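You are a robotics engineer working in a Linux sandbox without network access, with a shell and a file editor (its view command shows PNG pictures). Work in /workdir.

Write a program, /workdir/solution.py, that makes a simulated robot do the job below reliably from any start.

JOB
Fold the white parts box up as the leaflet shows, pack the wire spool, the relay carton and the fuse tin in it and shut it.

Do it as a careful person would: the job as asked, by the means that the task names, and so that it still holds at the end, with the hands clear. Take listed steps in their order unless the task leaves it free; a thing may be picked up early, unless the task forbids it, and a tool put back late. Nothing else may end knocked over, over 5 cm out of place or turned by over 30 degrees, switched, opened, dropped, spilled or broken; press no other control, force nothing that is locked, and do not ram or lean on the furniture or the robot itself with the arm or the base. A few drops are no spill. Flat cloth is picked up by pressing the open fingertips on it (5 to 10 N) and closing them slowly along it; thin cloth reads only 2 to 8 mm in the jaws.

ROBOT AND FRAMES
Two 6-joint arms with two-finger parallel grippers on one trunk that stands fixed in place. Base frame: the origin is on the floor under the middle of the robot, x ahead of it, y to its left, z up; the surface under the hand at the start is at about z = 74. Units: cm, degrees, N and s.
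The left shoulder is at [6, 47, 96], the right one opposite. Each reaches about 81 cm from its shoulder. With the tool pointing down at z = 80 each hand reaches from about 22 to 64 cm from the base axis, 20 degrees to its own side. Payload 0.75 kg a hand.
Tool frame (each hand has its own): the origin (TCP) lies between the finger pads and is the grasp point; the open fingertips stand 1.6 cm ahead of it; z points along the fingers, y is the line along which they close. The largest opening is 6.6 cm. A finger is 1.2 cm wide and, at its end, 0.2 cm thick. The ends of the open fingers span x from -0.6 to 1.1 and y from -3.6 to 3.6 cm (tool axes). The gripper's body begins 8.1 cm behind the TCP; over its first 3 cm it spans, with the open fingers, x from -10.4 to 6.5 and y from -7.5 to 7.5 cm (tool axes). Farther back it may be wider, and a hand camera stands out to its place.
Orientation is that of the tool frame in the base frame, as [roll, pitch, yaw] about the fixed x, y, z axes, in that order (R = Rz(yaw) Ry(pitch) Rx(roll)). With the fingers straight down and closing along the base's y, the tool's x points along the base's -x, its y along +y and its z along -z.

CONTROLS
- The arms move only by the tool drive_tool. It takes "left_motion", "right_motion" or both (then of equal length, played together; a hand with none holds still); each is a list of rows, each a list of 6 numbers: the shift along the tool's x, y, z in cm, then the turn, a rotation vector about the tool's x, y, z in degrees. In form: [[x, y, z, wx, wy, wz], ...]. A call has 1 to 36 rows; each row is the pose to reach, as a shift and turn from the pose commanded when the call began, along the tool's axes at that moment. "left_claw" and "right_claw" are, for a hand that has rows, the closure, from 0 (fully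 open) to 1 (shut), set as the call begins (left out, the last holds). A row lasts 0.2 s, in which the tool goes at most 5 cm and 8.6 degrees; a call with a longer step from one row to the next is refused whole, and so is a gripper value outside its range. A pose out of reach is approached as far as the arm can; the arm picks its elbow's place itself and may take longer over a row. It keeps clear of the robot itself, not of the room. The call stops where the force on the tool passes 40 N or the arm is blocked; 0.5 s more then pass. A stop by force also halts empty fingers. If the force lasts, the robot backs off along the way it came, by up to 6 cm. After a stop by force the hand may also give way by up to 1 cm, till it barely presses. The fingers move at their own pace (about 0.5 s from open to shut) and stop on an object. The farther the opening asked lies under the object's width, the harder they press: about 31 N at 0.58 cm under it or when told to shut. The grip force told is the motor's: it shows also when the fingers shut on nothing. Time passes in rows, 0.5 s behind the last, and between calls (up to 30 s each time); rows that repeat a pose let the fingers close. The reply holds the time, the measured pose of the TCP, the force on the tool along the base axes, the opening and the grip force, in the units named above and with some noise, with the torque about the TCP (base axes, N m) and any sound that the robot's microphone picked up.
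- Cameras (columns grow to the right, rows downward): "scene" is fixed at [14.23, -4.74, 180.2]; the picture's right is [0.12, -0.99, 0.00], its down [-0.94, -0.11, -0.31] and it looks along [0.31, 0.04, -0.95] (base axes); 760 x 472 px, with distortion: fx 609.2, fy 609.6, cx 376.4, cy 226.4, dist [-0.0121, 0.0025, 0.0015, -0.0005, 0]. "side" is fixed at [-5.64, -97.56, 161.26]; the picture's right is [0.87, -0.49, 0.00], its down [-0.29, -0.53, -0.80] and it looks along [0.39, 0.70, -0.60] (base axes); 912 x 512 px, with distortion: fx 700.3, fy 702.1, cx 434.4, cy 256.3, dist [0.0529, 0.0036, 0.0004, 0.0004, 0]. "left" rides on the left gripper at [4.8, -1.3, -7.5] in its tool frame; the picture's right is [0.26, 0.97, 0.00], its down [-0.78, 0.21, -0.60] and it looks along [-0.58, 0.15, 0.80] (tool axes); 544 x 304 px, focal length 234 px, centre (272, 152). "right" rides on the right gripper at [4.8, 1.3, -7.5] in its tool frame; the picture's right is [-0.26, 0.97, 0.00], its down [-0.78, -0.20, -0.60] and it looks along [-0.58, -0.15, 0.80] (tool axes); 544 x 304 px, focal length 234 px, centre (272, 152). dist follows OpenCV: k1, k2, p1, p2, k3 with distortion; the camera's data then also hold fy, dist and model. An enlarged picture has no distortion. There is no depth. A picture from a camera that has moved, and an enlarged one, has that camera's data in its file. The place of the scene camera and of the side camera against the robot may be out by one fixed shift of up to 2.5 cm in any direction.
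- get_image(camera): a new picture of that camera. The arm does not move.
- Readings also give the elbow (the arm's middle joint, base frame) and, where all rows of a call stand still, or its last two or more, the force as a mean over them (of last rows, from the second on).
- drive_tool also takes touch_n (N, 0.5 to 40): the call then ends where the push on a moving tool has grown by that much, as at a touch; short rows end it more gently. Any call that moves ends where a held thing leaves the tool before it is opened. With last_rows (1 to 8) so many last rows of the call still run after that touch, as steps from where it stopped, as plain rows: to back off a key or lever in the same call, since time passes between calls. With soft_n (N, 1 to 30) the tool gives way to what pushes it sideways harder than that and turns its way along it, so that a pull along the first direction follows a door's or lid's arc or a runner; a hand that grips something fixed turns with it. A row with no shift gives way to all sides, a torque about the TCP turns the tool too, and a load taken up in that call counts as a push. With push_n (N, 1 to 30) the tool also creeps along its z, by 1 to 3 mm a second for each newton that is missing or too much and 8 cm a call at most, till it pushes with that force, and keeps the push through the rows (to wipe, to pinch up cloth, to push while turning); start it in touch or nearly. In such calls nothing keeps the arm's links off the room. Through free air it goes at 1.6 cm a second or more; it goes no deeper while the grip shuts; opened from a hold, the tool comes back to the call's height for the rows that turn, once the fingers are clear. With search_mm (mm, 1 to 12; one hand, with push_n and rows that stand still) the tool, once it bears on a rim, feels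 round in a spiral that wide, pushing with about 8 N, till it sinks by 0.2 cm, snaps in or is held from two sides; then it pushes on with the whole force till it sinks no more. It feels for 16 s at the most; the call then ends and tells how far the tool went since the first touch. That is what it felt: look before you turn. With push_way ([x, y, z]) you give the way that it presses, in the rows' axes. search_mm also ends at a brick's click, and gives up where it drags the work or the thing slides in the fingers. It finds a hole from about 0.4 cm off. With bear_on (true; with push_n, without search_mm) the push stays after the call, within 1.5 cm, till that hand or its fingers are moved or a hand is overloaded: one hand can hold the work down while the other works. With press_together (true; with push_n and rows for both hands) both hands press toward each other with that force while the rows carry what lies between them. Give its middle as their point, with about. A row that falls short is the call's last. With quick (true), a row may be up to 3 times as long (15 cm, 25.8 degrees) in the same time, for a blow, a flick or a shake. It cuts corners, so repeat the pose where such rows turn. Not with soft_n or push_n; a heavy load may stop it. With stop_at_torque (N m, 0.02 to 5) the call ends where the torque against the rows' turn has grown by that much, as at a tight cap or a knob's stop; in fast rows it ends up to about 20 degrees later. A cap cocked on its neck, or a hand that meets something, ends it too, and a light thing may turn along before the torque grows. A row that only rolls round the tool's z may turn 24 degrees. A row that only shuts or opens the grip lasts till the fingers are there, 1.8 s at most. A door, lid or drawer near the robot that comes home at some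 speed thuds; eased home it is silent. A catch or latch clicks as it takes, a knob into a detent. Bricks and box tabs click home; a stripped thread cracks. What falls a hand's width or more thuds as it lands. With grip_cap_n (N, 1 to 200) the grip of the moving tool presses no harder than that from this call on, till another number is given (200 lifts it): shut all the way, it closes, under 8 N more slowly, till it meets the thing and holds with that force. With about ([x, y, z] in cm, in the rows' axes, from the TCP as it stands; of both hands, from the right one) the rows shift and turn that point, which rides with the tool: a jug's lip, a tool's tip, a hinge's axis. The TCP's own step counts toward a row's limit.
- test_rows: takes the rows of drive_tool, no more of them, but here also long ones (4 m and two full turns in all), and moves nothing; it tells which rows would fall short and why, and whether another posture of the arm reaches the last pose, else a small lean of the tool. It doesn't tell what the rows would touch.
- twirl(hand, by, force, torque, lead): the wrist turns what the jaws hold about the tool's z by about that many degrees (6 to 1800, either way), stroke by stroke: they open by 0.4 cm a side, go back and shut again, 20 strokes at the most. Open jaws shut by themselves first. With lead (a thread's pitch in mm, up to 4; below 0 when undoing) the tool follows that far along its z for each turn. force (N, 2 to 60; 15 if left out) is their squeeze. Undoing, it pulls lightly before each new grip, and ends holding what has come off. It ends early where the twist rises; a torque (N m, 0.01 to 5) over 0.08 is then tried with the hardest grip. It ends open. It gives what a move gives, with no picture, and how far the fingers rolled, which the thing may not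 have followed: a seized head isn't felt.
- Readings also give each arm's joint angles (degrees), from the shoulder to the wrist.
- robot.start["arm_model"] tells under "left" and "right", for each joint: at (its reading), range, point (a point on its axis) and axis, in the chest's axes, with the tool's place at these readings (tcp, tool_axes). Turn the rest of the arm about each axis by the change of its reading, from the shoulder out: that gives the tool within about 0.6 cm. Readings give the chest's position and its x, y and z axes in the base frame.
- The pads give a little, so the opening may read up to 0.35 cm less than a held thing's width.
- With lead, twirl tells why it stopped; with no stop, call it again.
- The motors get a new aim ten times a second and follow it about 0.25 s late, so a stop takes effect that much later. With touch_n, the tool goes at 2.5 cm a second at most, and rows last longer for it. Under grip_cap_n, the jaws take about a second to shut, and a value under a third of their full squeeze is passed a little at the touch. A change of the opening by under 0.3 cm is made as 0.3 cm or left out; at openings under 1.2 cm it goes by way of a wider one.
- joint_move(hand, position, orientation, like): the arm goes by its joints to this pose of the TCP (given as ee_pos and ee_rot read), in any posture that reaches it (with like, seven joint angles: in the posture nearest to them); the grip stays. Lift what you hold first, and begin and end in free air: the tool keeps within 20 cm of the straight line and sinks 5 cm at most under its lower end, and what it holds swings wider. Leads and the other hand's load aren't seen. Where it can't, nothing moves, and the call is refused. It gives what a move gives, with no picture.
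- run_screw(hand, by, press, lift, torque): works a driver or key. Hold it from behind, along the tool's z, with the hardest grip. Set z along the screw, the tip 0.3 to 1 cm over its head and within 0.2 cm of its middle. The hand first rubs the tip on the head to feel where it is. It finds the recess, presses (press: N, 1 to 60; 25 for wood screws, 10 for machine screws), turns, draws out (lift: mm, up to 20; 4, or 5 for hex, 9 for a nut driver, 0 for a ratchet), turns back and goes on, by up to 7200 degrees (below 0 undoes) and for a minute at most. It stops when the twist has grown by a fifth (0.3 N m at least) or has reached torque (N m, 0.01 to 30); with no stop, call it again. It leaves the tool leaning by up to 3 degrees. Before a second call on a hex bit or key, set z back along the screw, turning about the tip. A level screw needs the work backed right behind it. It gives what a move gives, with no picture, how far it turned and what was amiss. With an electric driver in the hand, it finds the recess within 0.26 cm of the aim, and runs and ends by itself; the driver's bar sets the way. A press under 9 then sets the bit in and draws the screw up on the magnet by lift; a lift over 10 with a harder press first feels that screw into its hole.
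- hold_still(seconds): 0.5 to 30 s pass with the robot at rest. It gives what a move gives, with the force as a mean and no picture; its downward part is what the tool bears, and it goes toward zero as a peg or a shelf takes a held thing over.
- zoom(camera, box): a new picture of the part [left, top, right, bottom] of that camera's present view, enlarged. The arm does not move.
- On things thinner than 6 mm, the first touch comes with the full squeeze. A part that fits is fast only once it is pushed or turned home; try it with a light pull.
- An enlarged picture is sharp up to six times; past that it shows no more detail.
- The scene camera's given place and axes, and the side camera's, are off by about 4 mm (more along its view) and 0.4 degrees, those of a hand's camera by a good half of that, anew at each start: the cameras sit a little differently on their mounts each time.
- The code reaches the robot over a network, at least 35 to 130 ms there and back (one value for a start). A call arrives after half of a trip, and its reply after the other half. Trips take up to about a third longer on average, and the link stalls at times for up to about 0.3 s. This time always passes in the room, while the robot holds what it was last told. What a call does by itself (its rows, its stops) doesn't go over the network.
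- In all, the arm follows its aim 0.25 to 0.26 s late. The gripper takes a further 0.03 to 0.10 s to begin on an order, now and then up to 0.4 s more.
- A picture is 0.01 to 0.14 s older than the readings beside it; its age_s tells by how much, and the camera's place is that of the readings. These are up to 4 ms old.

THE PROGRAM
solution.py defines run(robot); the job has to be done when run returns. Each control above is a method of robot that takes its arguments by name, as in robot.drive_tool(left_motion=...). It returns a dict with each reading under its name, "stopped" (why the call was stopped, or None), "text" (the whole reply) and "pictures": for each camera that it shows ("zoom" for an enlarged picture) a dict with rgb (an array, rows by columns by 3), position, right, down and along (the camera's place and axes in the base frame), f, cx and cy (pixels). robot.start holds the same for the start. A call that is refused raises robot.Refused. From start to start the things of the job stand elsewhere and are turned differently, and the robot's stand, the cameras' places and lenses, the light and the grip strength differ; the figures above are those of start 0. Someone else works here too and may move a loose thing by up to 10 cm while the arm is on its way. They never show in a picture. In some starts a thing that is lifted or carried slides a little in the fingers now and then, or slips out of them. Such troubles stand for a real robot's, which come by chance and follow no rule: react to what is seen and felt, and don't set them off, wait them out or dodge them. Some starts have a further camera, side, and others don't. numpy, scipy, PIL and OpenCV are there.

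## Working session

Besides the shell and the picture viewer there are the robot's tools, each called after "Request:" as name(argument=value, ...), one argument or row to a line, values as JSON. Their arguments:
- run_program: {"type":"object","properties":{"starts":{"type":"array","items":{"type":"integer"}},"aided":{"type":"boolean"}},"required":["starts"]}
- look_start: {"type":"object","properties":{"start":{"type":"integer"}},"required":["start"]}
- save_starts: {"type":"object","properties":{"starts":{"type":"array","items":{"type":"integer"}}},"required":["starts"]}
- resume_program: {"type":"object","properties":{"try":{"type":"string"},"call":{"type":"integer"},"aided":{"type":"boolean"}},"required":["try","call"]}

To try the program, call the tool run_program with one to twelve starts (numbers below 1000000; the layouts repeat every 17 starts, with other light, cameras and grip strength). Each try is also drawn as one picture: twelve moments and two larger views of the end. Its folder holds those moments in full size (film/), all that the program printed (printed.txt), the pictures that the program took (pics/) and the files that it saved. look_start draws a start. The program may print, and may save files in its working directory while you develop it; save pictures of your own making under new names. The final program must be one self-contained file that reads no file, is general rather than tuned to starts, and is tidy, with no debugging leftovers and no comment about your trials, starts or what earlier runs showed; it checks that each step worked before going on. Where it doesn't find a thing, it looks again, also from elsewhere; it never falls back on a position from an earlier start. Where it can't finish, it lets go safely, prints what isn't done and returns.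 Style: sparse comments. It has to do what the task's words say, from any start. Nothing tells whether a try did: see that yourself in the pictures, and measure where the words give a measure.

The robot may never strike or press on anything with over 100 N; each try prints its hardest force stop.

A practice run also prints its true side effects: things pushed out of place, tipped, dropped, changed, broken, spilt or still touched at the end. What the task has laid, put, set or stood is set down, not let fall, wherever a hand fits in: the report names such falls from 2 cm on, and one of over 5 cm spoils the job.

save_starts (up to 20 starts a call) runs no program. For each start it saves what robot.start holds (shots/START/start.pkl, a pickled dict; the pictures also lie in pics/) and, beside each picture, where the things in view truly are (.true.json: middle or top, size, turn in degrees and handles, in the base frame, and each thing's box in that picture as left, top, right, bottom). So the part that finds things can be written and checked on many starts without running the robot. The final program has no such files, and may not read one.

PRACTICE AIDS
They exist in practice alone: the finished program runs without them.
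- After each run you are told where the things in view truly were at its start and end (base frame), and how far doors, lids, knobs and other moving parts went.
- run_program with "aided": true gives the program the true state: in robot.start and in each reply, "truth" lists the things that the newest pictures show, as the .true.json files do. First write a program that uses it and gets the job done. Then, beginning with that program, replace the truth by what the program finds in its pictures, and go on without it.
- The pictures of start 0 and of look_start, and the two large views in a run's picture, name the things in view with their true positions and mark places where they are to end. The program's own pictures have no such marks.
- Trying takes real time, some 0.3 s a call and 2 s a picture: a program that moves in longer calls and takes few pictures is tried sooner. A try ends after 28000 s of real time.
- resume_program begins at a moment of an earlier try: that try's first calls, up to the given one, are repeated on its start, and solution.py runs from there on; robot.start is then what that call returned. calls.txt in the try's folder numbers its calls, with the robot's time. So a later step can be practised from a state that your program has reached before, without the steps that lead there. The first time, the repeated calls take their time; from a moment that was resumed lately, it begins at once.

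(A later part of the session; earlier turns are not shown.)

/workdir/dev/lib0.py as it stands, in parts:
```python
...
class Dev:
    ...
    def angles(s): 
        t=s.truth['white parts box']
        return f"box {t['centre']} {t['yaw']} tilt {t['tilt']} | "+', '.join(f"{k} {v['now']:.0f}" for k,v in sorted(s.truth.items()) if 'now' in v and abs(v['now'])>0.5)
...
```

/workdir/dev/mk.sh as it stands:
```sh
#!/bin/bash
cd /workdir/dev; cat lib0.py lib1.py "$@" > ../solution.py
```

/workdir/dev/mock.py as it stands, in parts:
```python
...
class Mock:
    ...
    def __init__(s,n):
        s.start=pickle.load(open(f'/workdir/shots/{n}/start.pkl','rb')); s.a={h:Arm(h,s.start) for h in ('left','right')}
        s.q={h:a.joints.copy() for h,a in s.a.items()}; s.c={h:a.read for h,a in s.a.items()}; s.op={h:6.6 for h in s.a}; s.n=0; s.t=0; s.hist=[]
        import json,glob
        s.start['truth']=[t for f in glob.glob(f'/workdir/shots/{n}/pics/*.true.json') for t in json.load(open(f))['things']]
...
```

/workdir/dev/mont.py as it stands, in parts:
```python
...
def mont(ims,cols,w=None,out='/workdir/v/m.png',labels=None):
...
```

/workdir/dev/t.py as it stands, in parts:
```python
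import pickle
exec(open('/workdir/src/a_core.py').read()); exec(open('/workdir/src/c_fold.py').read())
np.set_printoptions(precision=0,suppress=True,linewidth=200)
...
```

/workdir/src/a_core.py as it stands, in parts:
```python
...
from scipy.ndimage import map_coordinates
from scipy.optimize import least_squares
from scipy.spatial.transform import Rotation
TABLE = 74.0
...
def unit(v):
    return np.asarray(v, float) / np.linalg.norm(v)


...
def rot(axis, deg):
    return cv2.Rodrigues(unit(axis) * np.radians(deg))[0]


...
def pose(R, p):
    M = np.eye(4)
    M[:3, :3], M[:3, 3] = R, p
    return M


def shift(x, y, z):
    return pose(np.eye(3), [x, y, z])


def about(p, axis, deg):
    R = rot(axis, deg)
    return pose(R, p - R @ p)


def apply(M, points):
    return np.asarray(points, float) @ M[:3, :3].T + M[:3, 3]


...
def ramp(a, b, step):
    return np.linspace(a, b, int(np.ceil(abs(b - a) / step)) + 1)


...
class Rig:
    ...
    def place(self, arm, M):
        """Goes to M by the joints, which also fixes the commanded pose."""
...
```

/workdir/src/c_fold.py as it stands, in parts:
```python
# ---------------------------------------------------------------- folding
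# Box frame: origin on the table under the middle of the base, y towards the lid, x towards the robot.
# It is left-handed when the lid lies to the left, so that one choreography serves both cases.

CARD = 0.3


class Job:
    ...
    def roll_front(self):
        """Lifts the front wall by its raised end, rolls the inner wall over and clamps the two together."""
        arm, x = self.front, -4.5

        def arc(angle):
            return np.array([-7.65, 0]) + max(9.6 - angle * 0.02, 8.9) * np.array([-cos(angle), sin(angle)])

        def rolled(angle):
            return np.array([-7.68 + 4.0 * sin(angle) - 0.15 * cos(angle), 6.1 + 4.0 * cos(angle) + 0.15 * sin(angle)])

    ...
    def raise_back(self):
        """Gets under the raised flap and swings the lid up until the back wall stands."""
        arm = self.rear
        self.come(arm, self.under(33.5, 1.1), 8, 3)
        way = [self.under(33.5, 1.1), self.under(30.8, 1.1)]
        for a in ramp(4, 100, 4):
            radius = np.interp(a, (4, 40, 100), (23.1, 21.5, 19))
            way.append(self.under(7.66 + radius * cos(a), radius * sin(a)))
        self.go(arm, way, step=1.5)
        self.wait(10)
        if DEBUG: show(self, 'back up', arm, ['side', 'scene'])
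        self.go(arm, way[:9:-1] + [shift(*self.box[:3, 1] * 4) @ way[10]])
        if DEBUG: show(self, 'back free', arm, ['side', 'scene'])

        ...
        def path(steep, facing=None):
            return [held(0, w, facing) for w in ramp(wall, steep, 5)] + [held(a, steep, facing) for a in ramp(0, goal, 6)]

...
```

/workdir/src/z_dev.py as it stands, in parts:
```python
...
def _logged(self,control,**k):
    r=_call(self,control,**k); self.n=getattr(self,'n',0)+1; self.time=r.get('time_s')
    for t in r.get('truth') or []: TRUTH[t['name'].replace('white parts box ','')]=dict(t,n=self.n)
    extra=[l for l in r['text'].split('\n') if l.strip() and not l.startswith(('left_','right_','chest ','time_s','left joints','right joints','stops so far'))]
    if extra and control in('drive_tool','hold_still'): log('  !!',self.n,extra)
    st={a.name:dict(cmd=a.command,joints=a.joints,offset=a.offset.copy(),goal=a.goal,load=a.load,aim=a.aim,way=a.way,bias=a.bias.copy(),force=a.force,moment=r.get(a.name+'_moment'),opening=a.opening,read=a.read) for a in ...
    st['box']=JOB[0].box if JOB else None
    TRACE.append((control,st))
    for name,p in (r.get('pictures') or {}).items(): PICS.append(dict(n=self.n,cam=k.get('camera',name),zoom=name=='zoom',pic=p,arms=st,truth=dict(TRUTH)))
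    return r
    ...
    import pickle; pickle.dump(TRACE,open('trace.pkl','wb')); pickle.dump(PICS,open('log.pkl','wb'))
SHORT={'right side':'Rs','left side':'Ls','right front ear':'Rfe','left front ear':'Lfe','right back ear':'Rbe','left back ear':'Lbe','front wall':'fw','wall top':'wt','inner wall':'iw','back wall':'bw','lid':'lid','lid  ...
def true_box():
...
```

View /workdir/v/m.png

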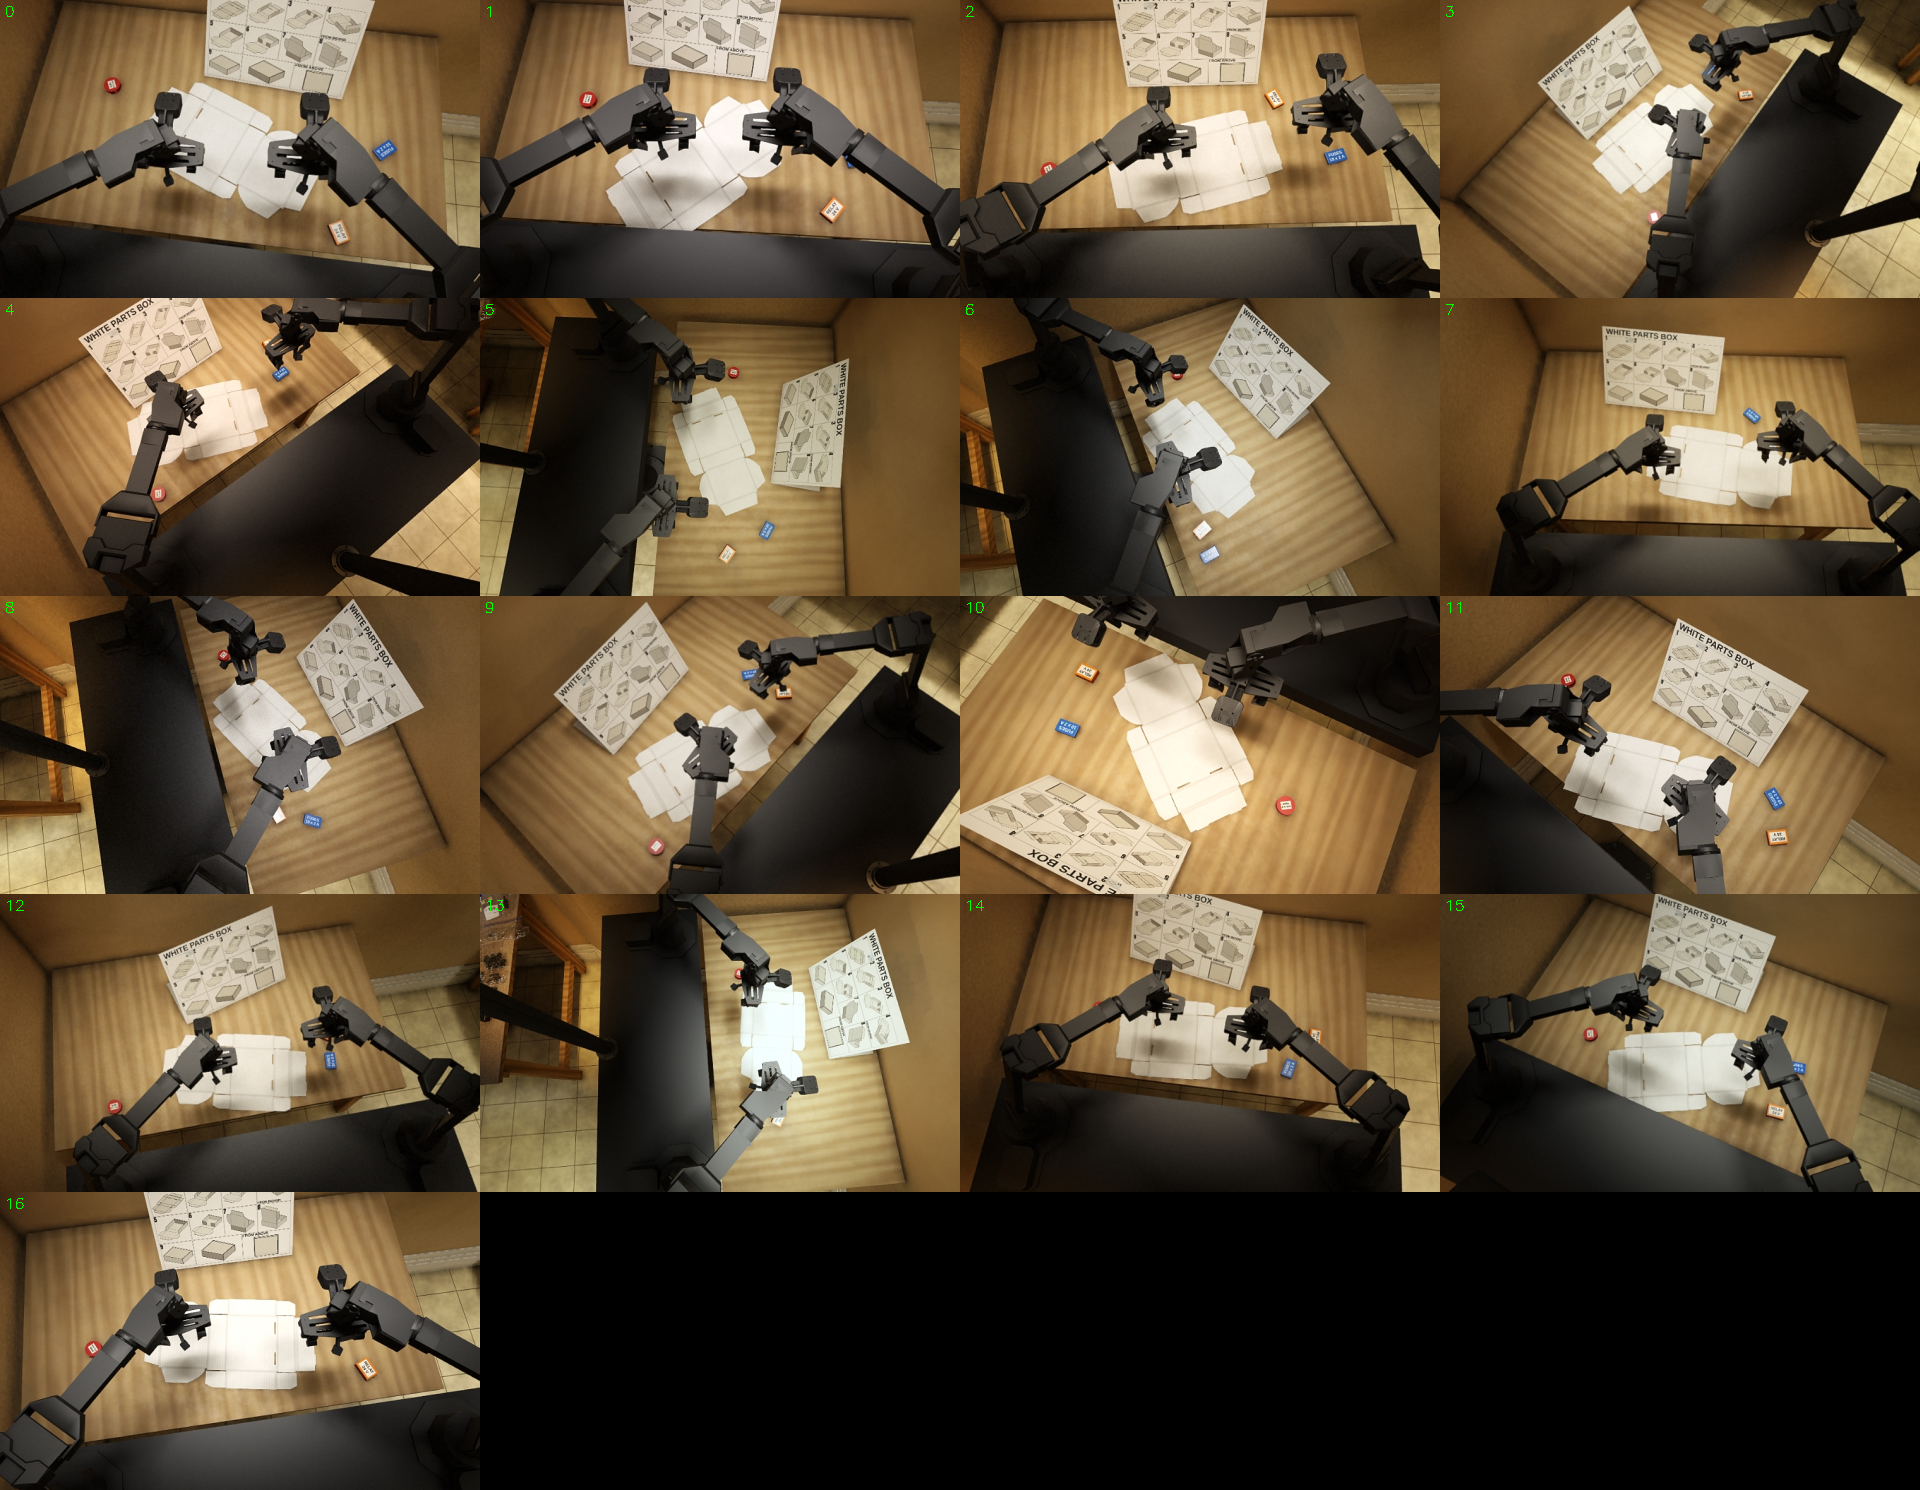

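```bash
cd /workdir; ls runs/038*/pics/*.png | xargs -n1 basename | tr '\n' ' '; echo; ls runs/045*/pics/*.png | xargs -n1 basename | tr '\n' ' '; python3 - <<'E'
import sys; sys.path.insert(0,'dev')
from mont import *
fs=sorted(glob.glob('runs/038*/pics/*left.png'))[1:]; fs=[fs[2],fs[-5],fs[-1]]+sorted(glob.glob('runs/045*/pics/*right.png'))[-4:-3]+[glob.glob('runs/050*/pics/326_scene.png')[0]]
o=[]
for f in fs:
    im=cv2.imread(f); x=im.astype('f4'); 
    r=(x[...,0]+1)/(x[...,2]+1); a=np.percentile(r[x[...,2]>100],30); print(a)
    w=x[...,0]-a*x[...,2]
    o+=[im,cv2.cvtColor(np.clip(w*2+50,0,255).astype('u1'),8),cv2.cvtColor(np.clip(r*220,0,255).astype('u1'),8)]
mont(o,3,600)
E
```

```text
014_scene.png 015_side.png 048_left.png 053_left.png 055_scene.png 088_left.png 093_left.png 095_scene.png 104_left.png 108_left.png 112_scene.png 117_left.png 121_left.png 125_scene.png 126_zoom.png 
194_side.png 195_scene.png 201_scene.png 204_side.png 208_right.png 212_right.png 220_right.png 223_right.png 227_scene.png 243_right.png 250_side.png 251_scene.png 253_side.png 254_scene.png 259_side.png 260_scene.png 263_side.png 264_scene.png 267_side.png 268_scene.png 272_side.png 273_scene.png 276_side.png 277_scene.png 280_side.png 281_scene.png 0.6928105
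0.6928105
0.54200345
0.5707547
0.40186915
```

View /workdir/v/m.png

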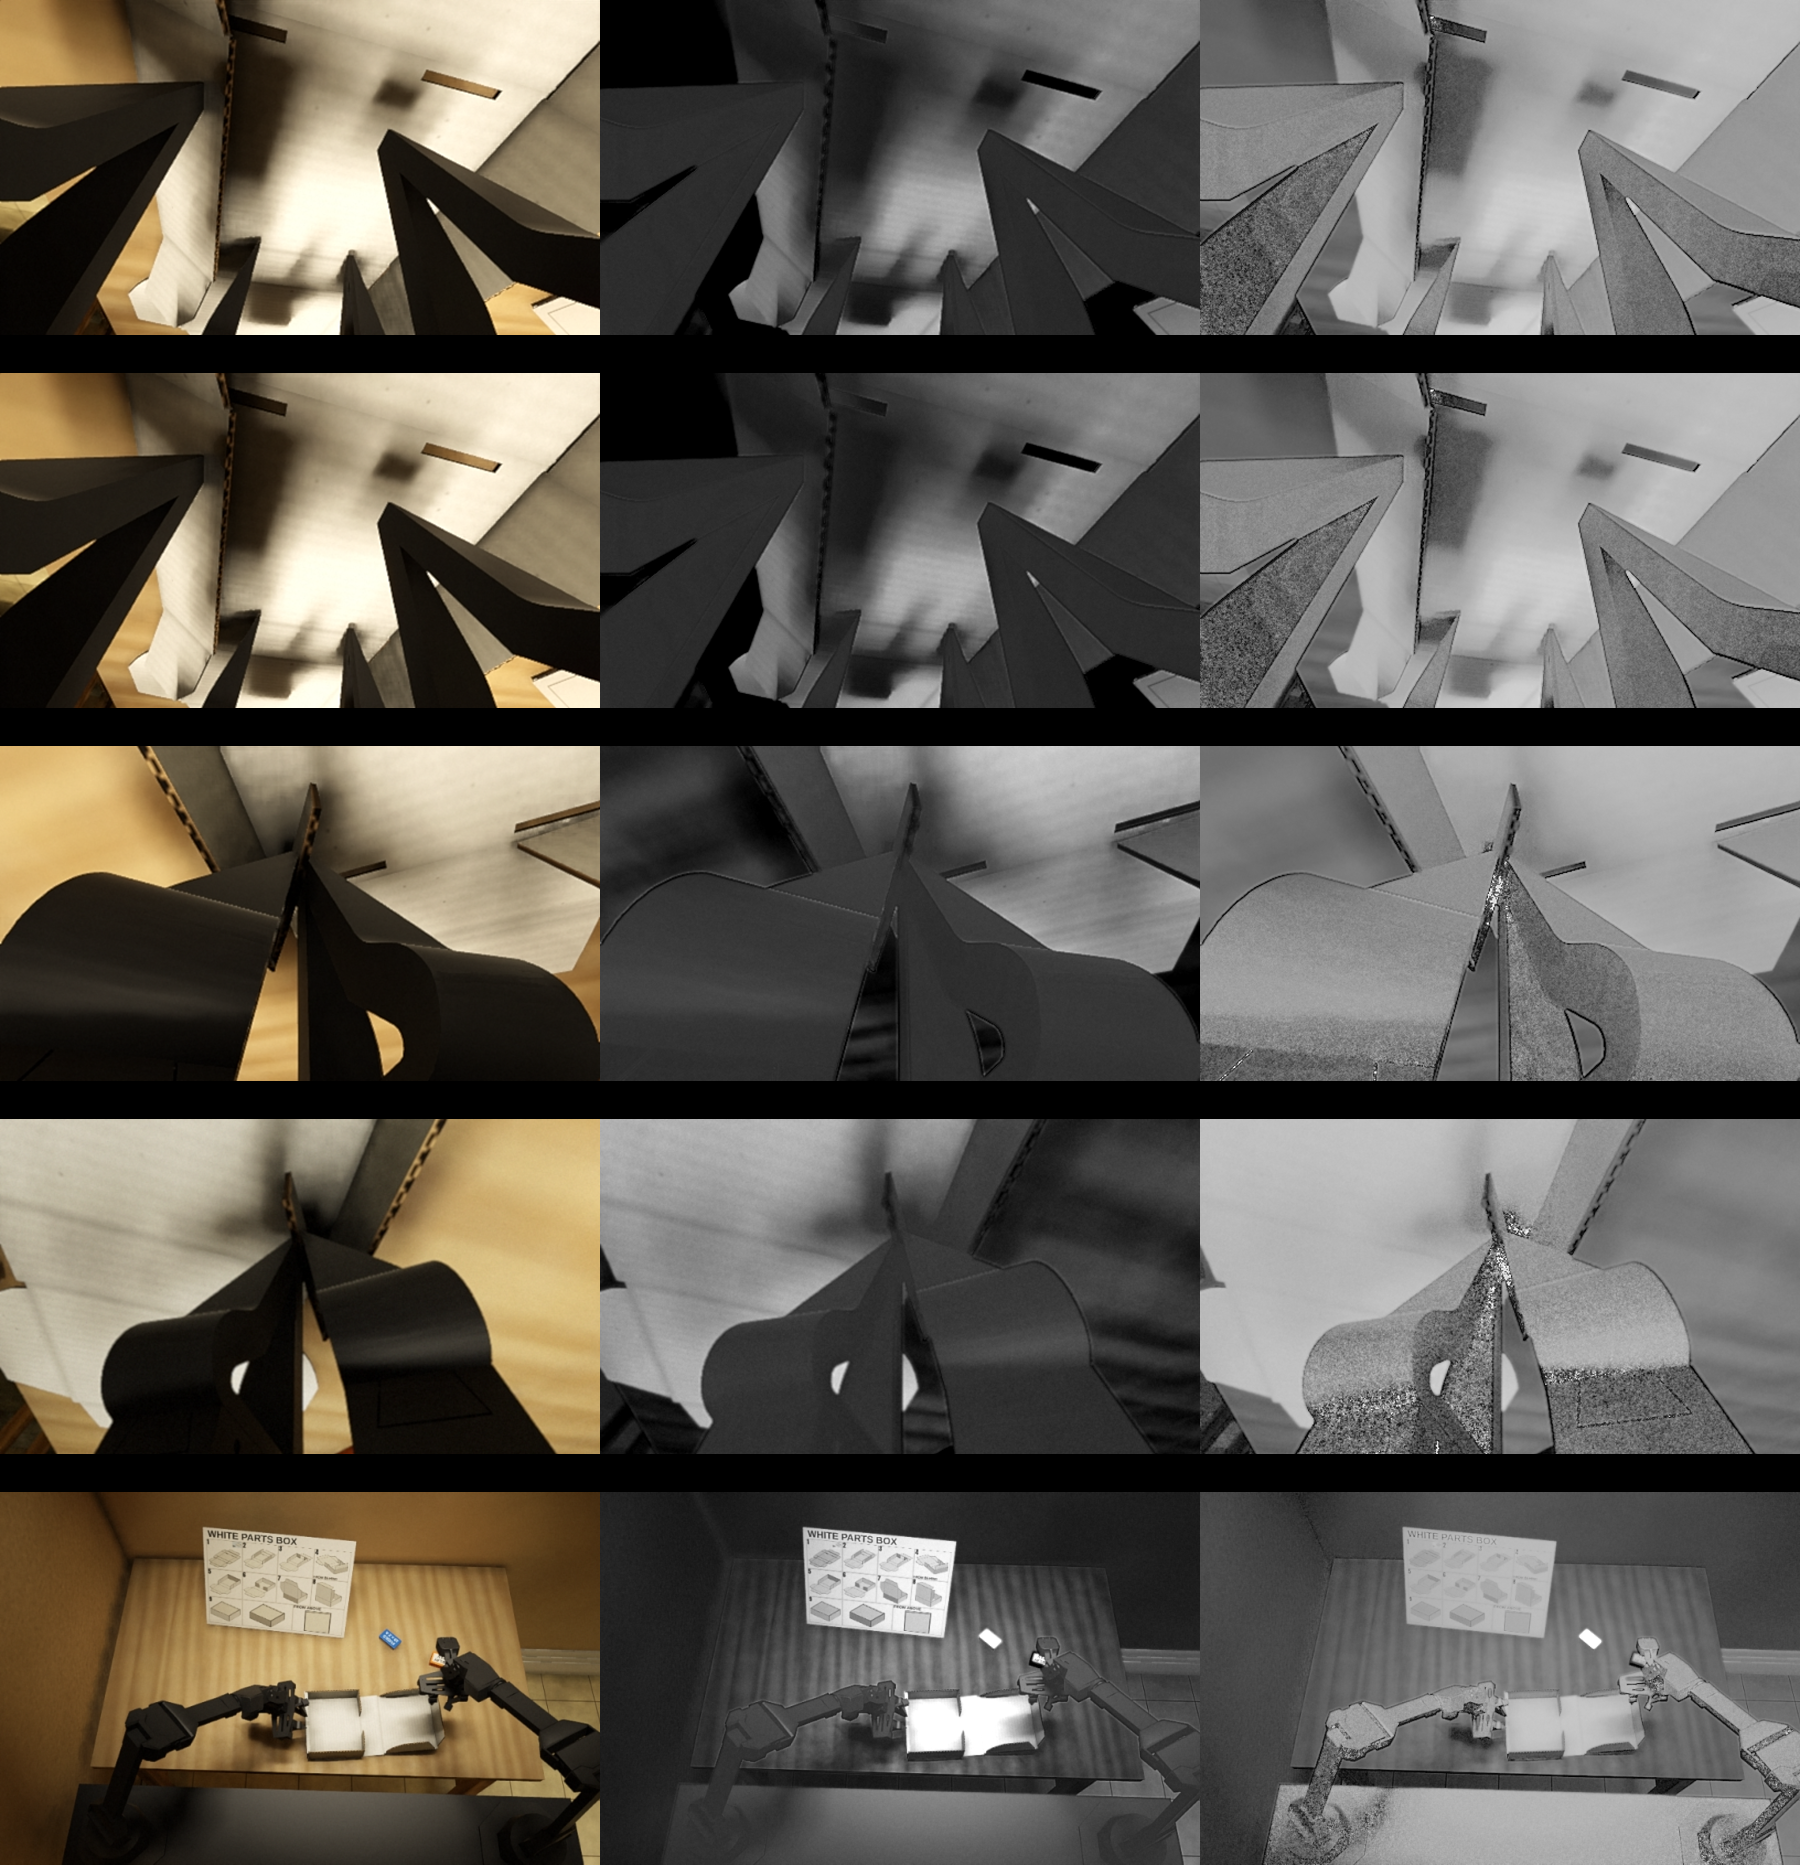

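```bash
cd /workdir; for r in 004_start7 004_start3 015_start3 015_start7 016_start7; do echo $r; ls runs/$r | tr '\n' ' '; ls runs/$r/pics | grep -c png; done; grep -l "cal4" dev/*.py; cat runs/015_start7/solution.py | tail -32; python3 - <<'E'
import json,glob
for n in range(17):
    t=json.load(open(glob.glob(f'/workdir/shots/{n}/pics/*scene.true.json')[0]))['things']
    t+=[x for f in glob.glob(f'/workdir/shots/{n}/pics/*.true.json') for x in json.load(open(f))['things']]
    d={x['name']:x for x in t}
    c=json.load(open(glob.glob(f'/workdir/shots/{n}/pics/*scene.json')[0]))
    print(n,[ (k[:5],d[k]['centre'][:2],d[k].get('yaw')) for k in ('white parts box','wire spool','relay carton','fuse tin','parts box leaflet') if k in d], c['position'], c['f'])
E
```

```text
004_start7
calls.txt film film.png log.pkl pics printed.txt solution.py 37
004_start3
calls.txt film film.png log.pkl pics printed.txt solution.py 37
015_start3
calls.txt film film.png pics printed.txt rec.pkl solution.py 4
015_start7
calls.txt film film.png pics printed.txt rec.pkl solution.py 4
016_start7
calls.txt film film.png log.pkl out.txt pics printed.txt solution.py trace.pkl 15
    return d.tip(h)
KP=np.array([1.5,4.8,4.2,0.25,0.7,0.2]); DB=np.array([0.3,0.5,0.45,0.5,0.3,0.3])
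def jac(h,q,tip=(0,0,1.6)):
    p=lambda q:(fk(h,q)@[*tip,1])[:3]
    return np.column_stack([(p(q+e*0.01)-p(q))/np.radians(0.01)/100 for e in np.eye(6)])
def lean(d,h,M,F,db=1):
    """true pose to command so that the tip at M pushes with F"""
    q=ik(h,M@ITIP,joints(d.r,h)); tau=jac(h,q).T@np.array(F,float)
    return fk(h,q+tau/KP+db*DB*np.tanh(tau/KP/0.3))@TIP
def about(p,axis,deg): R=rot(axis,deg); return T(R,p-R@p)
def tips(d,h,B=np.eye(4)):
    M=np.linalg.inv(B)@d.tip(h); w=d.r[h+'_opening']/2
    return ' '.join(str((M@[0,s*w,0,1])[:3]) for s in (1,-1))
def run(robot):
    d=Dev(robot); rng=np.random.default_rng(1); rec=[]
    base={'left':T(aim(-60,75),[36,22,92]),'right':T(aim(60,75),[36,-22,92])}
    d.go(**base,claw={'left':1,'right':1})
    q={h:joints(d.r,h) for h in HANDS}
    for k in range(70):
        W={}
        for h in HANDS:
            if k%5==0:
                while True:
                    s=1 if h=='left' else -1
                    M=T(aim(-s*rng.uniform(30,110),rng.uniform(50,90),rng.uniform(-30,30)),[rng.uniform(30,50),s*rng.uniform(12,25),rng.uniform(86,96)])
                    n=ik(h,M,q[h])
                    if n is not None and n[2]>22 and abs(n[4])>15 and abs(n[3])<70: break
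            else: n=q[h]+rng.choice([-1,1],6)*rng.choice([0.3,0.7,1.5,3],6)
            W[h]=[fk(h,q[h]+(n-q[h])*t) for t in (np.linspace(0,1,9)[1:] if k%5==0 else [1])]; q[h]=n
        d.go(**W)
        rec.append({h:(q[h].copy(),joints(d.r,h),ik(h,d.pose(h),q[h])) for h in HANDS})
    pickle.dump(rec,open('rec.pkl','wb'))
0 [('white', [47.7, 7.3], 158.0), ('wire ', [60.3, 39.2], 27.0), ('relay', [25.0, -30.1], -153.0), ('fuse ', [49.5, -42.2], 130.0)] [14.23, -4.74, 180.2] 609.2
1 [('white', [33.2, 9.9], -142.0), ('wire ', [54.4, 38.8], 175.0), ('relay', [26.2, -30.8], -39.0), ('fuse ', [40.7, -38.1], -72.0)] [5.27, -0.6, 176.72] 609.1
2 [('white', [38.8, -8.7], 14.0), ('wire ', [36.4, 41.0], 26.0), ('relay', [58.1, -28.0], -153.0), ('fuse ', [38.9, -44.9], -76.0)] [9.86, -2.07, 180.91] 570.5
3 [('white', [46.5, 7.3], 170.0), ('wire ', [26.8, 26.4], -37.0), ('relay', [26.6, -33.4], 44.0), ('fuse ', [44.4, -33.8], 91.0)] [8.46, 37.04, 205.51] 578.1
4 [('white', [42.5, 4.4], -22.0), ('wire ', [30.6, 35.7], -29.0), ('relay', [54.7, -31.4], 170.0), ('fuse ', [42.1, -27.3], 91.0)] [6.83, 21.53, 173.74] 447.9
5 [('white', [43.4, 15.7], -157.0), ('wire ', [50.7, 42.8], 169.0), ('relay', [50.8, -29.6], 57.0), ('fuse ', [65.4, -20.6], -118.0)] [46.85, -9.1, 177.13] 409.9
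6 [('white', [41.3, 2.3], -164.0), ('wire ', [48.2, 32.7], 70.0), ('relay', [33.4, -30.1], -161.0), ('fuse ', [32.7, -38.5], -175.0)] [29.02, -35.46, 180.31] 456.9
7 [('white', [46.0, -1.4], 172.0), ('wire ', [38.2, 43.4], 162.0), ('relay', [58.8, -34.5], 71.0), ('fuse ', [65.6, -20.0], 46.0)] [-10.04, 7.4, 208.94] 644.7
8 [('white', [38.9, 2.6], -152.0), ('wire ', [32.5, 34.1], 35.0), ('relay', [34.8, -32.6], -77.0), ('fuse ', [46.2, -38.2], -31.0)] [22.37, -28.1, 173.66] 419.8
9 [('white', [44.6, 11.5], 165.0), ('wire ', [34.0, 36.5], -87.0), ('relay', [38.7, -32.1], 45.0), ('fuse ', [52.6, -30.0], 52.0)] [7.8, 36.87, 204.54] 644.7
10 [('white', [44.1, 5.5], 142.0), ('wire ', [44.9, 34.0], 123.0), ('relay', [36.0, -32.2], -89.0), ('fuse ', [52.8, -27.8], -84.0)] [65.43, 17.49, 169.02] 567.0
11 [('white', [38.0, 6.2], -156.0), ('wire ', [51.5, 46.2], 62.0), ('relay', [51.2, -39.6], 133.0), ('fuse ', [60.4, -32.9], 64.0)] [21.15, -24.32, 179.31] 551.8
12 [('white', [39.7, -2.2], -13.0), ('wire ', [35.5, 46.5], -85.0), ('relay', [48.9, -31.9], 145.0), ('fuse ', [38.4, -30.1], -8.0)] [-1.43, 10.01, 213.47] 644.7
13 [('white', [47.3, 9.4], 171.0), ('wire ', [34.9, 31.3], 156.0), ('relay', [43.9, -31.9], 57.0), ('fuse ', [29.6, -38.1], -82.0)] [21.34, -21.49, 179.5] 397.2
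14 [('white', [40.0, 11.0], -176.0), ('wire ', [47.2, 37.9], -88.0), ('relay', [46.0, -36.6], 177.0), ('fuse ', [34.1, -28.3], -16.0)] [-3.21, -3.72, 206.15] 644.7
15 [('white', [33.2, 4.6], -153.0), ('wire ', [34.4, 33.5], 31.0), ('relay', [35.0, -34.3], -81.0), ('fuse ', [52.2, -35.6], -78.0)] [-4.37, -16.77, 205.93] 644.7
16 [('white', [41.3, -0.9], -10.0), ('wire ', [45.8, 45.9], 29.0), ('relay', [28.3, -32.8], -157.0), ('fuse ', [44.1, -28.8], 63.0)] [10.29, 7.63, 182.39] 593.9
```

```bash
cd /workdir; cat > src/b_see.py <<'E'


# ---------------------------------------------------------------- the box
# Box frame: origin on the table under the middle of the base, y towards the lid, x towards the robot.
# It is left-handed when the lid lies to the left, so that one choreography serves both cases.

CARD = 0.3
BLANK = {  # panel: parent, a point of its hinge, its outline for x > 0 (None: no cut between two corners)
    "base": (None, None, [(8.65, -7.65), None, (8.65, 7.66)]),
    "side": ("base", (8.65, 0), [(8.65, -7.4), None, (14, -7.4), (14, 7.4), None, (8.65, 7.4)]),
    "front ear": ("side", (0, -7.32), [(9, -7.4), (9, -13.35), (12.8, -13.35), (13.8, -11.3), (13.8, -7.4)]),
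    "back ear": ("side", (0, 7.32), [(13.8, 7.4), (13.8, 11.3), (12.8, 13.35), (9, 13.35), (9, 7.4)]),
    "front wall": ("base", (0, -7.65), [(8.82, -12.96), (8.82, -7.65)]),
    "wall top": ("front wall", (0, -12.96), [(8.4, -13.64), None, (8.4, -12.96)]),
    "inner wall": ("wall top", (0, -13.64), [(0, -18.85), (2.9, -18.85), (3.05, -19.15), (6.25, -19.15), (6.4, -18.85),
                                             (8.1, -18.85), (8.4, -13.64)]),
    "back wall": ("base", (0, 7.66), [(8.68, 7.66), (8.68, 12.96)]),
    "lid": ("back wall", (0, 12.96), [(8.3, 12.96), None, (8.3, 27.26)]),
    "wing": ("lid", (8.21, 0), [(8.3, 13.1), None, (8.9, 13.9), (10, 14.5), (11.6, 16.5), (12.7, 18.7), (12.7, 25),
                                (8.3, 26.7)]),
    "flap": ("lid", (0, 27.26), [(7.75, 27.26), (6.6, 31.85), (0, 31.85)]),
}
PAIRED = ("side", "front ear", "back ear", "wing")


class Panel:
    """One stiff piece of the blank; paired ones are named (kind, +1 or -1) for the near and the far one."""

    def __init__(self, kind, x):
        parent, hinge, outline = BLANK[kind]
        self.name = (kind, x) if x else kind
        self.parent = (parent, x) if parent in PAIRED else parent
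        self.hinge = None if hinge is None else np.array([hinge[0] * (x or 1), hinge[1], CARD / 2])
        corners, points, normals = [], [], []
        for s in [x] if x else (1, -1):
            corners += [(s * c[0], c[1]) for c in outline if c]
            for a, b in zip(outline, outline[1:]):
                if a and b:
                    along = np.subtract(b, a)
                    for t in np.arange(0.35, np.linalg.norm(along) - 0.3, 0.5):
                        points.append(np.r_[(a + unit(along) * t) * [s, 1], CARD / 2])
                        normals.append(unit([s * along[1], -along[0], 0]))
        self.points, self.normals = np.reshape(points, (-1, 3)), np.reshape(normals, (-1, 3))
        self.bounds = ConvexHull(corners).equations


PANELS = [Panel(kind, x) for kind in BLANK for x in ((1, -1) if kind in PAIRED else (0,))]


def placed(angles):
    """Where each panel is carried from its flat place."""
    moves = {"base": np.eye(4)}
    for panel in PANELS[1:]:
        axis = np.cross(panel.hinge * [1, 1, 0], Z)
        moves[panel.name] = moves[panel.parent] @ about(panel.hinge, axis, angles.get(panel.name, 0))
    return moves


def cut_edges(angles, eye, names=None):
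    """Points on the cut edges seen from eye, with a step along the edge and a step outwards from each."""
    moves, parts = placed(angles), []
    for panel in PANELS:
        if names is None or panel.name in names:
            M = moves[panel.name]
            face = M[:3, 2] * np.sign((eye - apply(M, Z * CARD / 2)) @ M[:3, 2]) * CARD / 2
            points, out = apply(M, panel.points) + face, panel.normals @ M[:3, :3].T
            parts.append(np.stack([points, points + 0.1 * np.cross(M[:3, 2], out), points + 0.1 * out], 1))
    edges = np.concatenate(parts)
    seen = np.ones(len(edges), bool)
    for panel in PANELS:
        back = np.linalg.inv(moves[panel.name]) 
        p, e = apply(back, edges[:, 0]) - Z * CARD / 2, apply(back, eye) - Z * CARD / 2
        crossing = p[:, :2] + (e[:2] - p[:, :2]) * (p[:, 2] / (p[:, 2] - e[2] + 1e-9))[:, None]
        inside = (crossing @ panel.bounds[:, :2].T + panel.bounds[:, 2] < 0.15).all(1)
        seen &= ~(inside & (p[:, 2] * e[2] < 0))
    return edges[seen]


def moved(box, x, y, turn):
    return pose(rot(Z, turn) @ box[:3, :3], box[:3, 3] + [x, y, 0])


# ---------------------------------------------------------------- pictures

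def camera_of(picture):
    return pose(np.column_stack([picture["right"], picture["down"], picture["along"]]), picture["position"])


def nudged(M, by):
    return M @ pose(Rotation.from_rotvec(by[3:], degrees=True).as_matrix(), by[:3])


def sample(image, at):
    return map_coordinates(image, [at[..., 1], at[..., 0]], order=1, mode="nearest")


class View:
    """A picture with its camera's pose. Card is told from wood and from its own cut edges by its blue."""

    def __init__(self, picture, camera):
        self.camera = camera
        self.f, self.centre = picture["f"], np.array([picture["cx"], picture["cy"]]) - 0.5
        rgb = np.ascontiguousarray(picture["rgb"])
        if "dist" in picture:
            K = [np.array([[self.f, 0, self.centre[0]], [0, fy, self.centre[1]], [0, 0, 1]])
                 for fy in (picture.get("fy", self.f), self.f)]
            rgb = cv2.undistort(rgb, K[0], np.array(picture["dist"], float), None, K[1])
        self.rgb = rgb.astype(np.float32)
        smooth = cv2.GaussianBlur(self.rgb, (0, 0), 1)
        bright = smooth.max(2) / np.percentile(smooth.max(2), 95)
        tint = smooth[..., 2] / (smooth[..., 0] + 1)
        grey = tint > 0.95 * np.percentile(tint[bright > 0.9], 80)
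        dark = ((bright < 0.27) | (grey & (bright < 0.5))).astype(np.uint8)
        dark = cv2.morphologyEx(dark, cv2.MORPH_OPEN, np.ones((6, 6), np.uint8))
        self.clear = cv2.distanceTransform(np.pad(1 - dark[1:-1, 1:-1], 1), cv2.DIST_L2, 3)
        self.blue = np.sqrt(self.rgb[..., 2] / np.percentile(smooth[..., 2], 95))
        self.slopes = {}

    def project(self, points, camera=None):
        camera = self.camera if camera is None else camera
        d = (points - camera[:3, 3]) @ camera[:3, :3]
        return self.centre + self.f * d[..., :2] / np.maximum(d[..., 2:], 0.1)

    def ground(self, pixels, height):
        rays = np.c_[(np.reshape(pixels, (-1, 2)) - self.centre) / self.f, np.ones(np.size(pixels) // 2)] @ self.camera[:3, :3].T
        return self.camera[:3, 3] + rays * ((TABLE + height - self.camera[2, 3]) / rays[:, 2:])

    def scale(self, point):
        """Pixels to the centimetre."""
        return self.f / np.linalg.norm(point - self.camera[:3, 3])

    def edges(self, box, angles, names=None):
        return cut_edges(angles, apply(np.linalg.inv(box), self.camera[:3, 3]), names)

    def lines(self, box, edges):
        """Where the edge points fall in the picture, and their outward normals there."""
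        at, along, out = self.project(apply(box, edges)).transpose(1, 0, 2)
        normals = (along - at)[:, ::-1] * [1, -1]
        normals *= np.sign(((out - at) * normals).sum(1))[:, None] / (np.linalg.norm(normals, axis=1)[:, None] + 1e-9)
        return at, normals

    def contrast(self, at, normals, blur):
        """How sharply the picture darkens outwards at these places, from -1 to 1; 0 near the robot's dark parts."""
        if blur not in self.slopes:
            smooth = cv2.GaussianBlur(self.blue, (0, 0), blur)
            slope = np.stack(np.gradient(smooth)[::-1], -1) * -2.5 * np.hypot(blur, 0.8) / 0.15
            slope /= np.sqrt(1 + (slope ** 2).sum(-1, keepdims=True))
            self.slopes[blur] = slope * (self.clear > 1.5 * blur + 1)[..., None]
        slope = self.slopes[blur]
        u, v = (np.clip(at[..., k] + 0.5, 0, slope.shape[1 - k] - 1).astype(int) for k in (0, 1))
        s = slope[v, u]
        return s[..., 0] * normals[:, 0] + s[..., 1] * normals[:, 1] - 0.7 * np.abs(s[..., 0] * normals[:, 1] - s[..., 1] * normals[:, 0])

    def search(self, box, angles, reach, turn, step):
        """The best-fitting pose of the box within reach and turn of the given one."""
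        edges = self.edges(box, angles)
        edges = edges[::max(int(step / 0.3), 1)]
        shifts = np.array([[x, y, 0] for x in ramp(-reach, reach, step) for y in ramp(-reach, reach, step)])
        blur = max(round(0.7 * step * self.scale(box[:3, 3]), 1), 0.8)
        best = []
        for angle in ramp(-turn, turn, step * 3.5):
            turned = moved(box, 0, 0, angle)
            at = self.project(apply(turned, edges[:, 0]) + shifts[:, None])
            scores = self.contrast(at, self.lines(turned, edges)[1], blur).sum(1)
            best.append((scores.max(), *shifts[scores.argmax(), :2], angle))
        return moved(box, *max(best)[1:])

    def match(self, box, edges, radius):
        """The edge points that have a step within radius pixels, the steps' places and their normals."""
        at, normals = self.lines(box, edges)
        steps = np.arange(-radius - 1, radius + 1.1, 0.5)
        across = at[:, None] + normals[:, None] * steps[:, None]
        profile = sample(cv2.GaussianBlur(self.blue ** 2, (0, 0), 0.7), across)
        drop = profile[:, :-2] - profile[:, 2:]
        k = drop[:, 1:-1].argmax(1) + 1
        a, b, c = (drop[np.arange(len(k)), k + i] for i in (-1, 0, 1))
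        found = at + normals * (steps[k + 1] + 0.25 * (a - c) / np.minimum(a - 2 * b + c, -1e-6))[:, None]
        good = (b >= np.maximum(a, c)) & (self.contrast(found, normals, 0.8) > 0.3)
        return edges[good, 0], found[good], normals[good]

    def misses(self, matches, box, camera=None):
        points, found, normals = matches
        return ((self.project(apply(box, points), camera) - found) * normals).sum(1)

    def support(self, box, edges):
        """The share of the unhidden edge points that show, and their number."""
        count = (sample(self.clear, self.lines(box, edges)[0]) > 2.2).sum()
        return len(self.match(box, edges, 1.5)[0]) / max(count, 1), count

    def refine(self, box, angles, radii=(3, 2)):
        edges = self.edges(box, angles)
        for radius in radii:
            matches = self.match(box, edges, radius)
            fit = least_squares(lambda v: np.r_[self.misses(matches, moved(box, *v)), v], np.zeros(3), loss="cauchy", f_scale=0.7)
            box = moved(box, *fit.x)
        return box

    def align(self, box, radii=(24, 16, 10, 5, 3, 2)):
        """Moves the camera until the flat blank fits; returns the matches."""
        edges = self.edges(box, {})
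        for radius in radii:
            matches = self.match(box, edges, radius)
            fit = least_squares(lambda v: np.r_[self.misses(matches, box, nudged(self.camera, v)), v * 0.3], np.zeros(6),
                                loss="cauchy", f_scale=radius / 6 + 0.3)
            self.camera = nudged(self.camera, fit.x)
        return self.match(box, edges, 2)
E
sed -i 's/^from scipy.optimize import least_squares/from scipy.optimize import least_squares\nfrom scipy.spatial import ConvexHull/' src/a_core.py
python3 - <<'E'
s=open('/workdir/src/c_fold.py').read()
s=s.replace('''# Box frame: origin on the table under the middle of the base, y towards the lid, x towards the robot.
# It is left-handed when the lid lies to the left, so that one choreography serves both cases.

CARD = 0.3

''','')
open('/workdir/src/c_fold.py','w').write(s)
E
cat > dev/V.py <<'E'
import pickle,glob,json,time,sys
for f in sorted(glob.glob('/workdir/src/[a-c]*_*.py')): exec(open(f).read())
sys.path.insert(0,'/workdir/dev'); from mont import mont
np.set_printoptions(precision=2,suppress=True,linewidth=200)
def draw(v,box,angles={},k=2,radius=1.5):
    im=np.clip(v.rgb[...,::-1],0,255).astype('u1').copy(); im[v.clear<1]=(90,0,60); im=cv2.resize(im,None,fx=k,fy=k,interpolation=cv2.INTER_CUBIC)
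    e=v.edges(box,angles)
    for u in v.lines(box,e)[0]:
        if np.abs(u).max()<5000: cv2.circle(im,tuple(np.round((u+0.5)*k-0.5).astype(int).tolist()),1,(0,0,255),-1)
    for u in v.match(box,e,radius)[1]: cv2.circle(im,tuple(np.round((u+0.5)*k-0.5).astype(int).tolist()),1,(0,200,0),-1)
    return im
def tbox(t): return pose(rot(Z,t['yaw']),[*t['centre'][:2],TABLE])
def yaw(B): return np.degrees(np.arctan2(-B[0,1],B[1,1]))
def xyt(B): return np.array([B[0,3],B[1,3],yaw(B)])
def dif(A,B): d=xyt(A)-xyt(B); d[2]=(d[2]+180)%360-180; return d
def shot_truth(n): return {x['name']:x for f in glob.glob(f'/workdir/shots/{n}/pics/*.true.json') for x in json.load(open(f))['things']}
E
cat > dev/v1.py <<'E'
from V import *
o=[]
for n in range(17):
    s=pickle.load(open(f'/workdir/shots/{n}/start.pkl','rb')); p=s['pictures']['scene']; t0=time.time()
    v=View(p,camera_of(p)); B=shift(42,0,TABLE)
    B=v.search(B,{},22,180,1.2); B=v.search(B,{},1.5,5,0.3); B=v.refine(B,{})
    print(n,dif(B,tbox(shot_truth(n)['white parts box'])),v.support(B,v.edges(B,{})),round(time.time()-t0,1)); o.append(draw(v,B))
mont(o[:12],3,640)
E
cd dev; python3 v1.py
```

```text
0 [ 1.62 -0.38 -0.54] (np.float64(0.8979591836734694), np.int64(294)) 2.1
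1 [-0.53  1.13 -0.47] (np.float64(0.9715447154471545), np.int64(246)) 2.0
2 [-0.47  0.59  0.14] (np.float64(0.8957055214723927), np.int64(326)) 1.9
3 [-0.51 -0.25 -0.24] (np.float64(0.8918918918918919), np.int64(333)) 1.9
4 [1.09 1.25 0.32] (np.float64(0.8470588235294118), np.int64(340)) 1.8
5 [ 0.42 -0.4   0.47] (np.float64(0.9371584699453552), np.int64(366)) 1.8
6 [-0.78 -0.54 -0.14] (np.float64(0.9029411764705882), np.int64(340)) 1.8
7 [ 0.29  1.32 -0.51] (np.float64(0.9093567251461988), np.int64(342)) 1.8
8 [ 0.77 -1.2   0.11] (np.float64(0.8459214501510574), np.int64(331)) 2.6
9 [ 0.14 -0.65 -0.18] (np.float64(0.9455128205128205), np.int64(312)) 3.0
10 [ 0.38 -1.36  0.01] (np.float64(0.9590163934426229), np.int64(366)) 2.2
11 [-1.6   0.68 -0.26] (np.float64(0.8993055555555556), np.int64(288)) 1.7
12 [-0.47 -0.79 -0.05] (np.float64(0.9035087719298246), np.int64(342)) 2.2
13 [ 0.87 -1.21  0.04] (np.float64(0.7207207207207207), np.int64(333)) 1.4
14 [ 2.04 -0.17  0.32] (np.float64(0.8972602739726028), np.int64(292)) 1.8
15 [ 1.14  0.99 -0.03] (np.float64(0.9512987012987013), np.int64(308)) 1.6
16 [-1.18 -0.21  0.03] (np.float64(0.9759450171821306), np.int64(291)) 1.8
```

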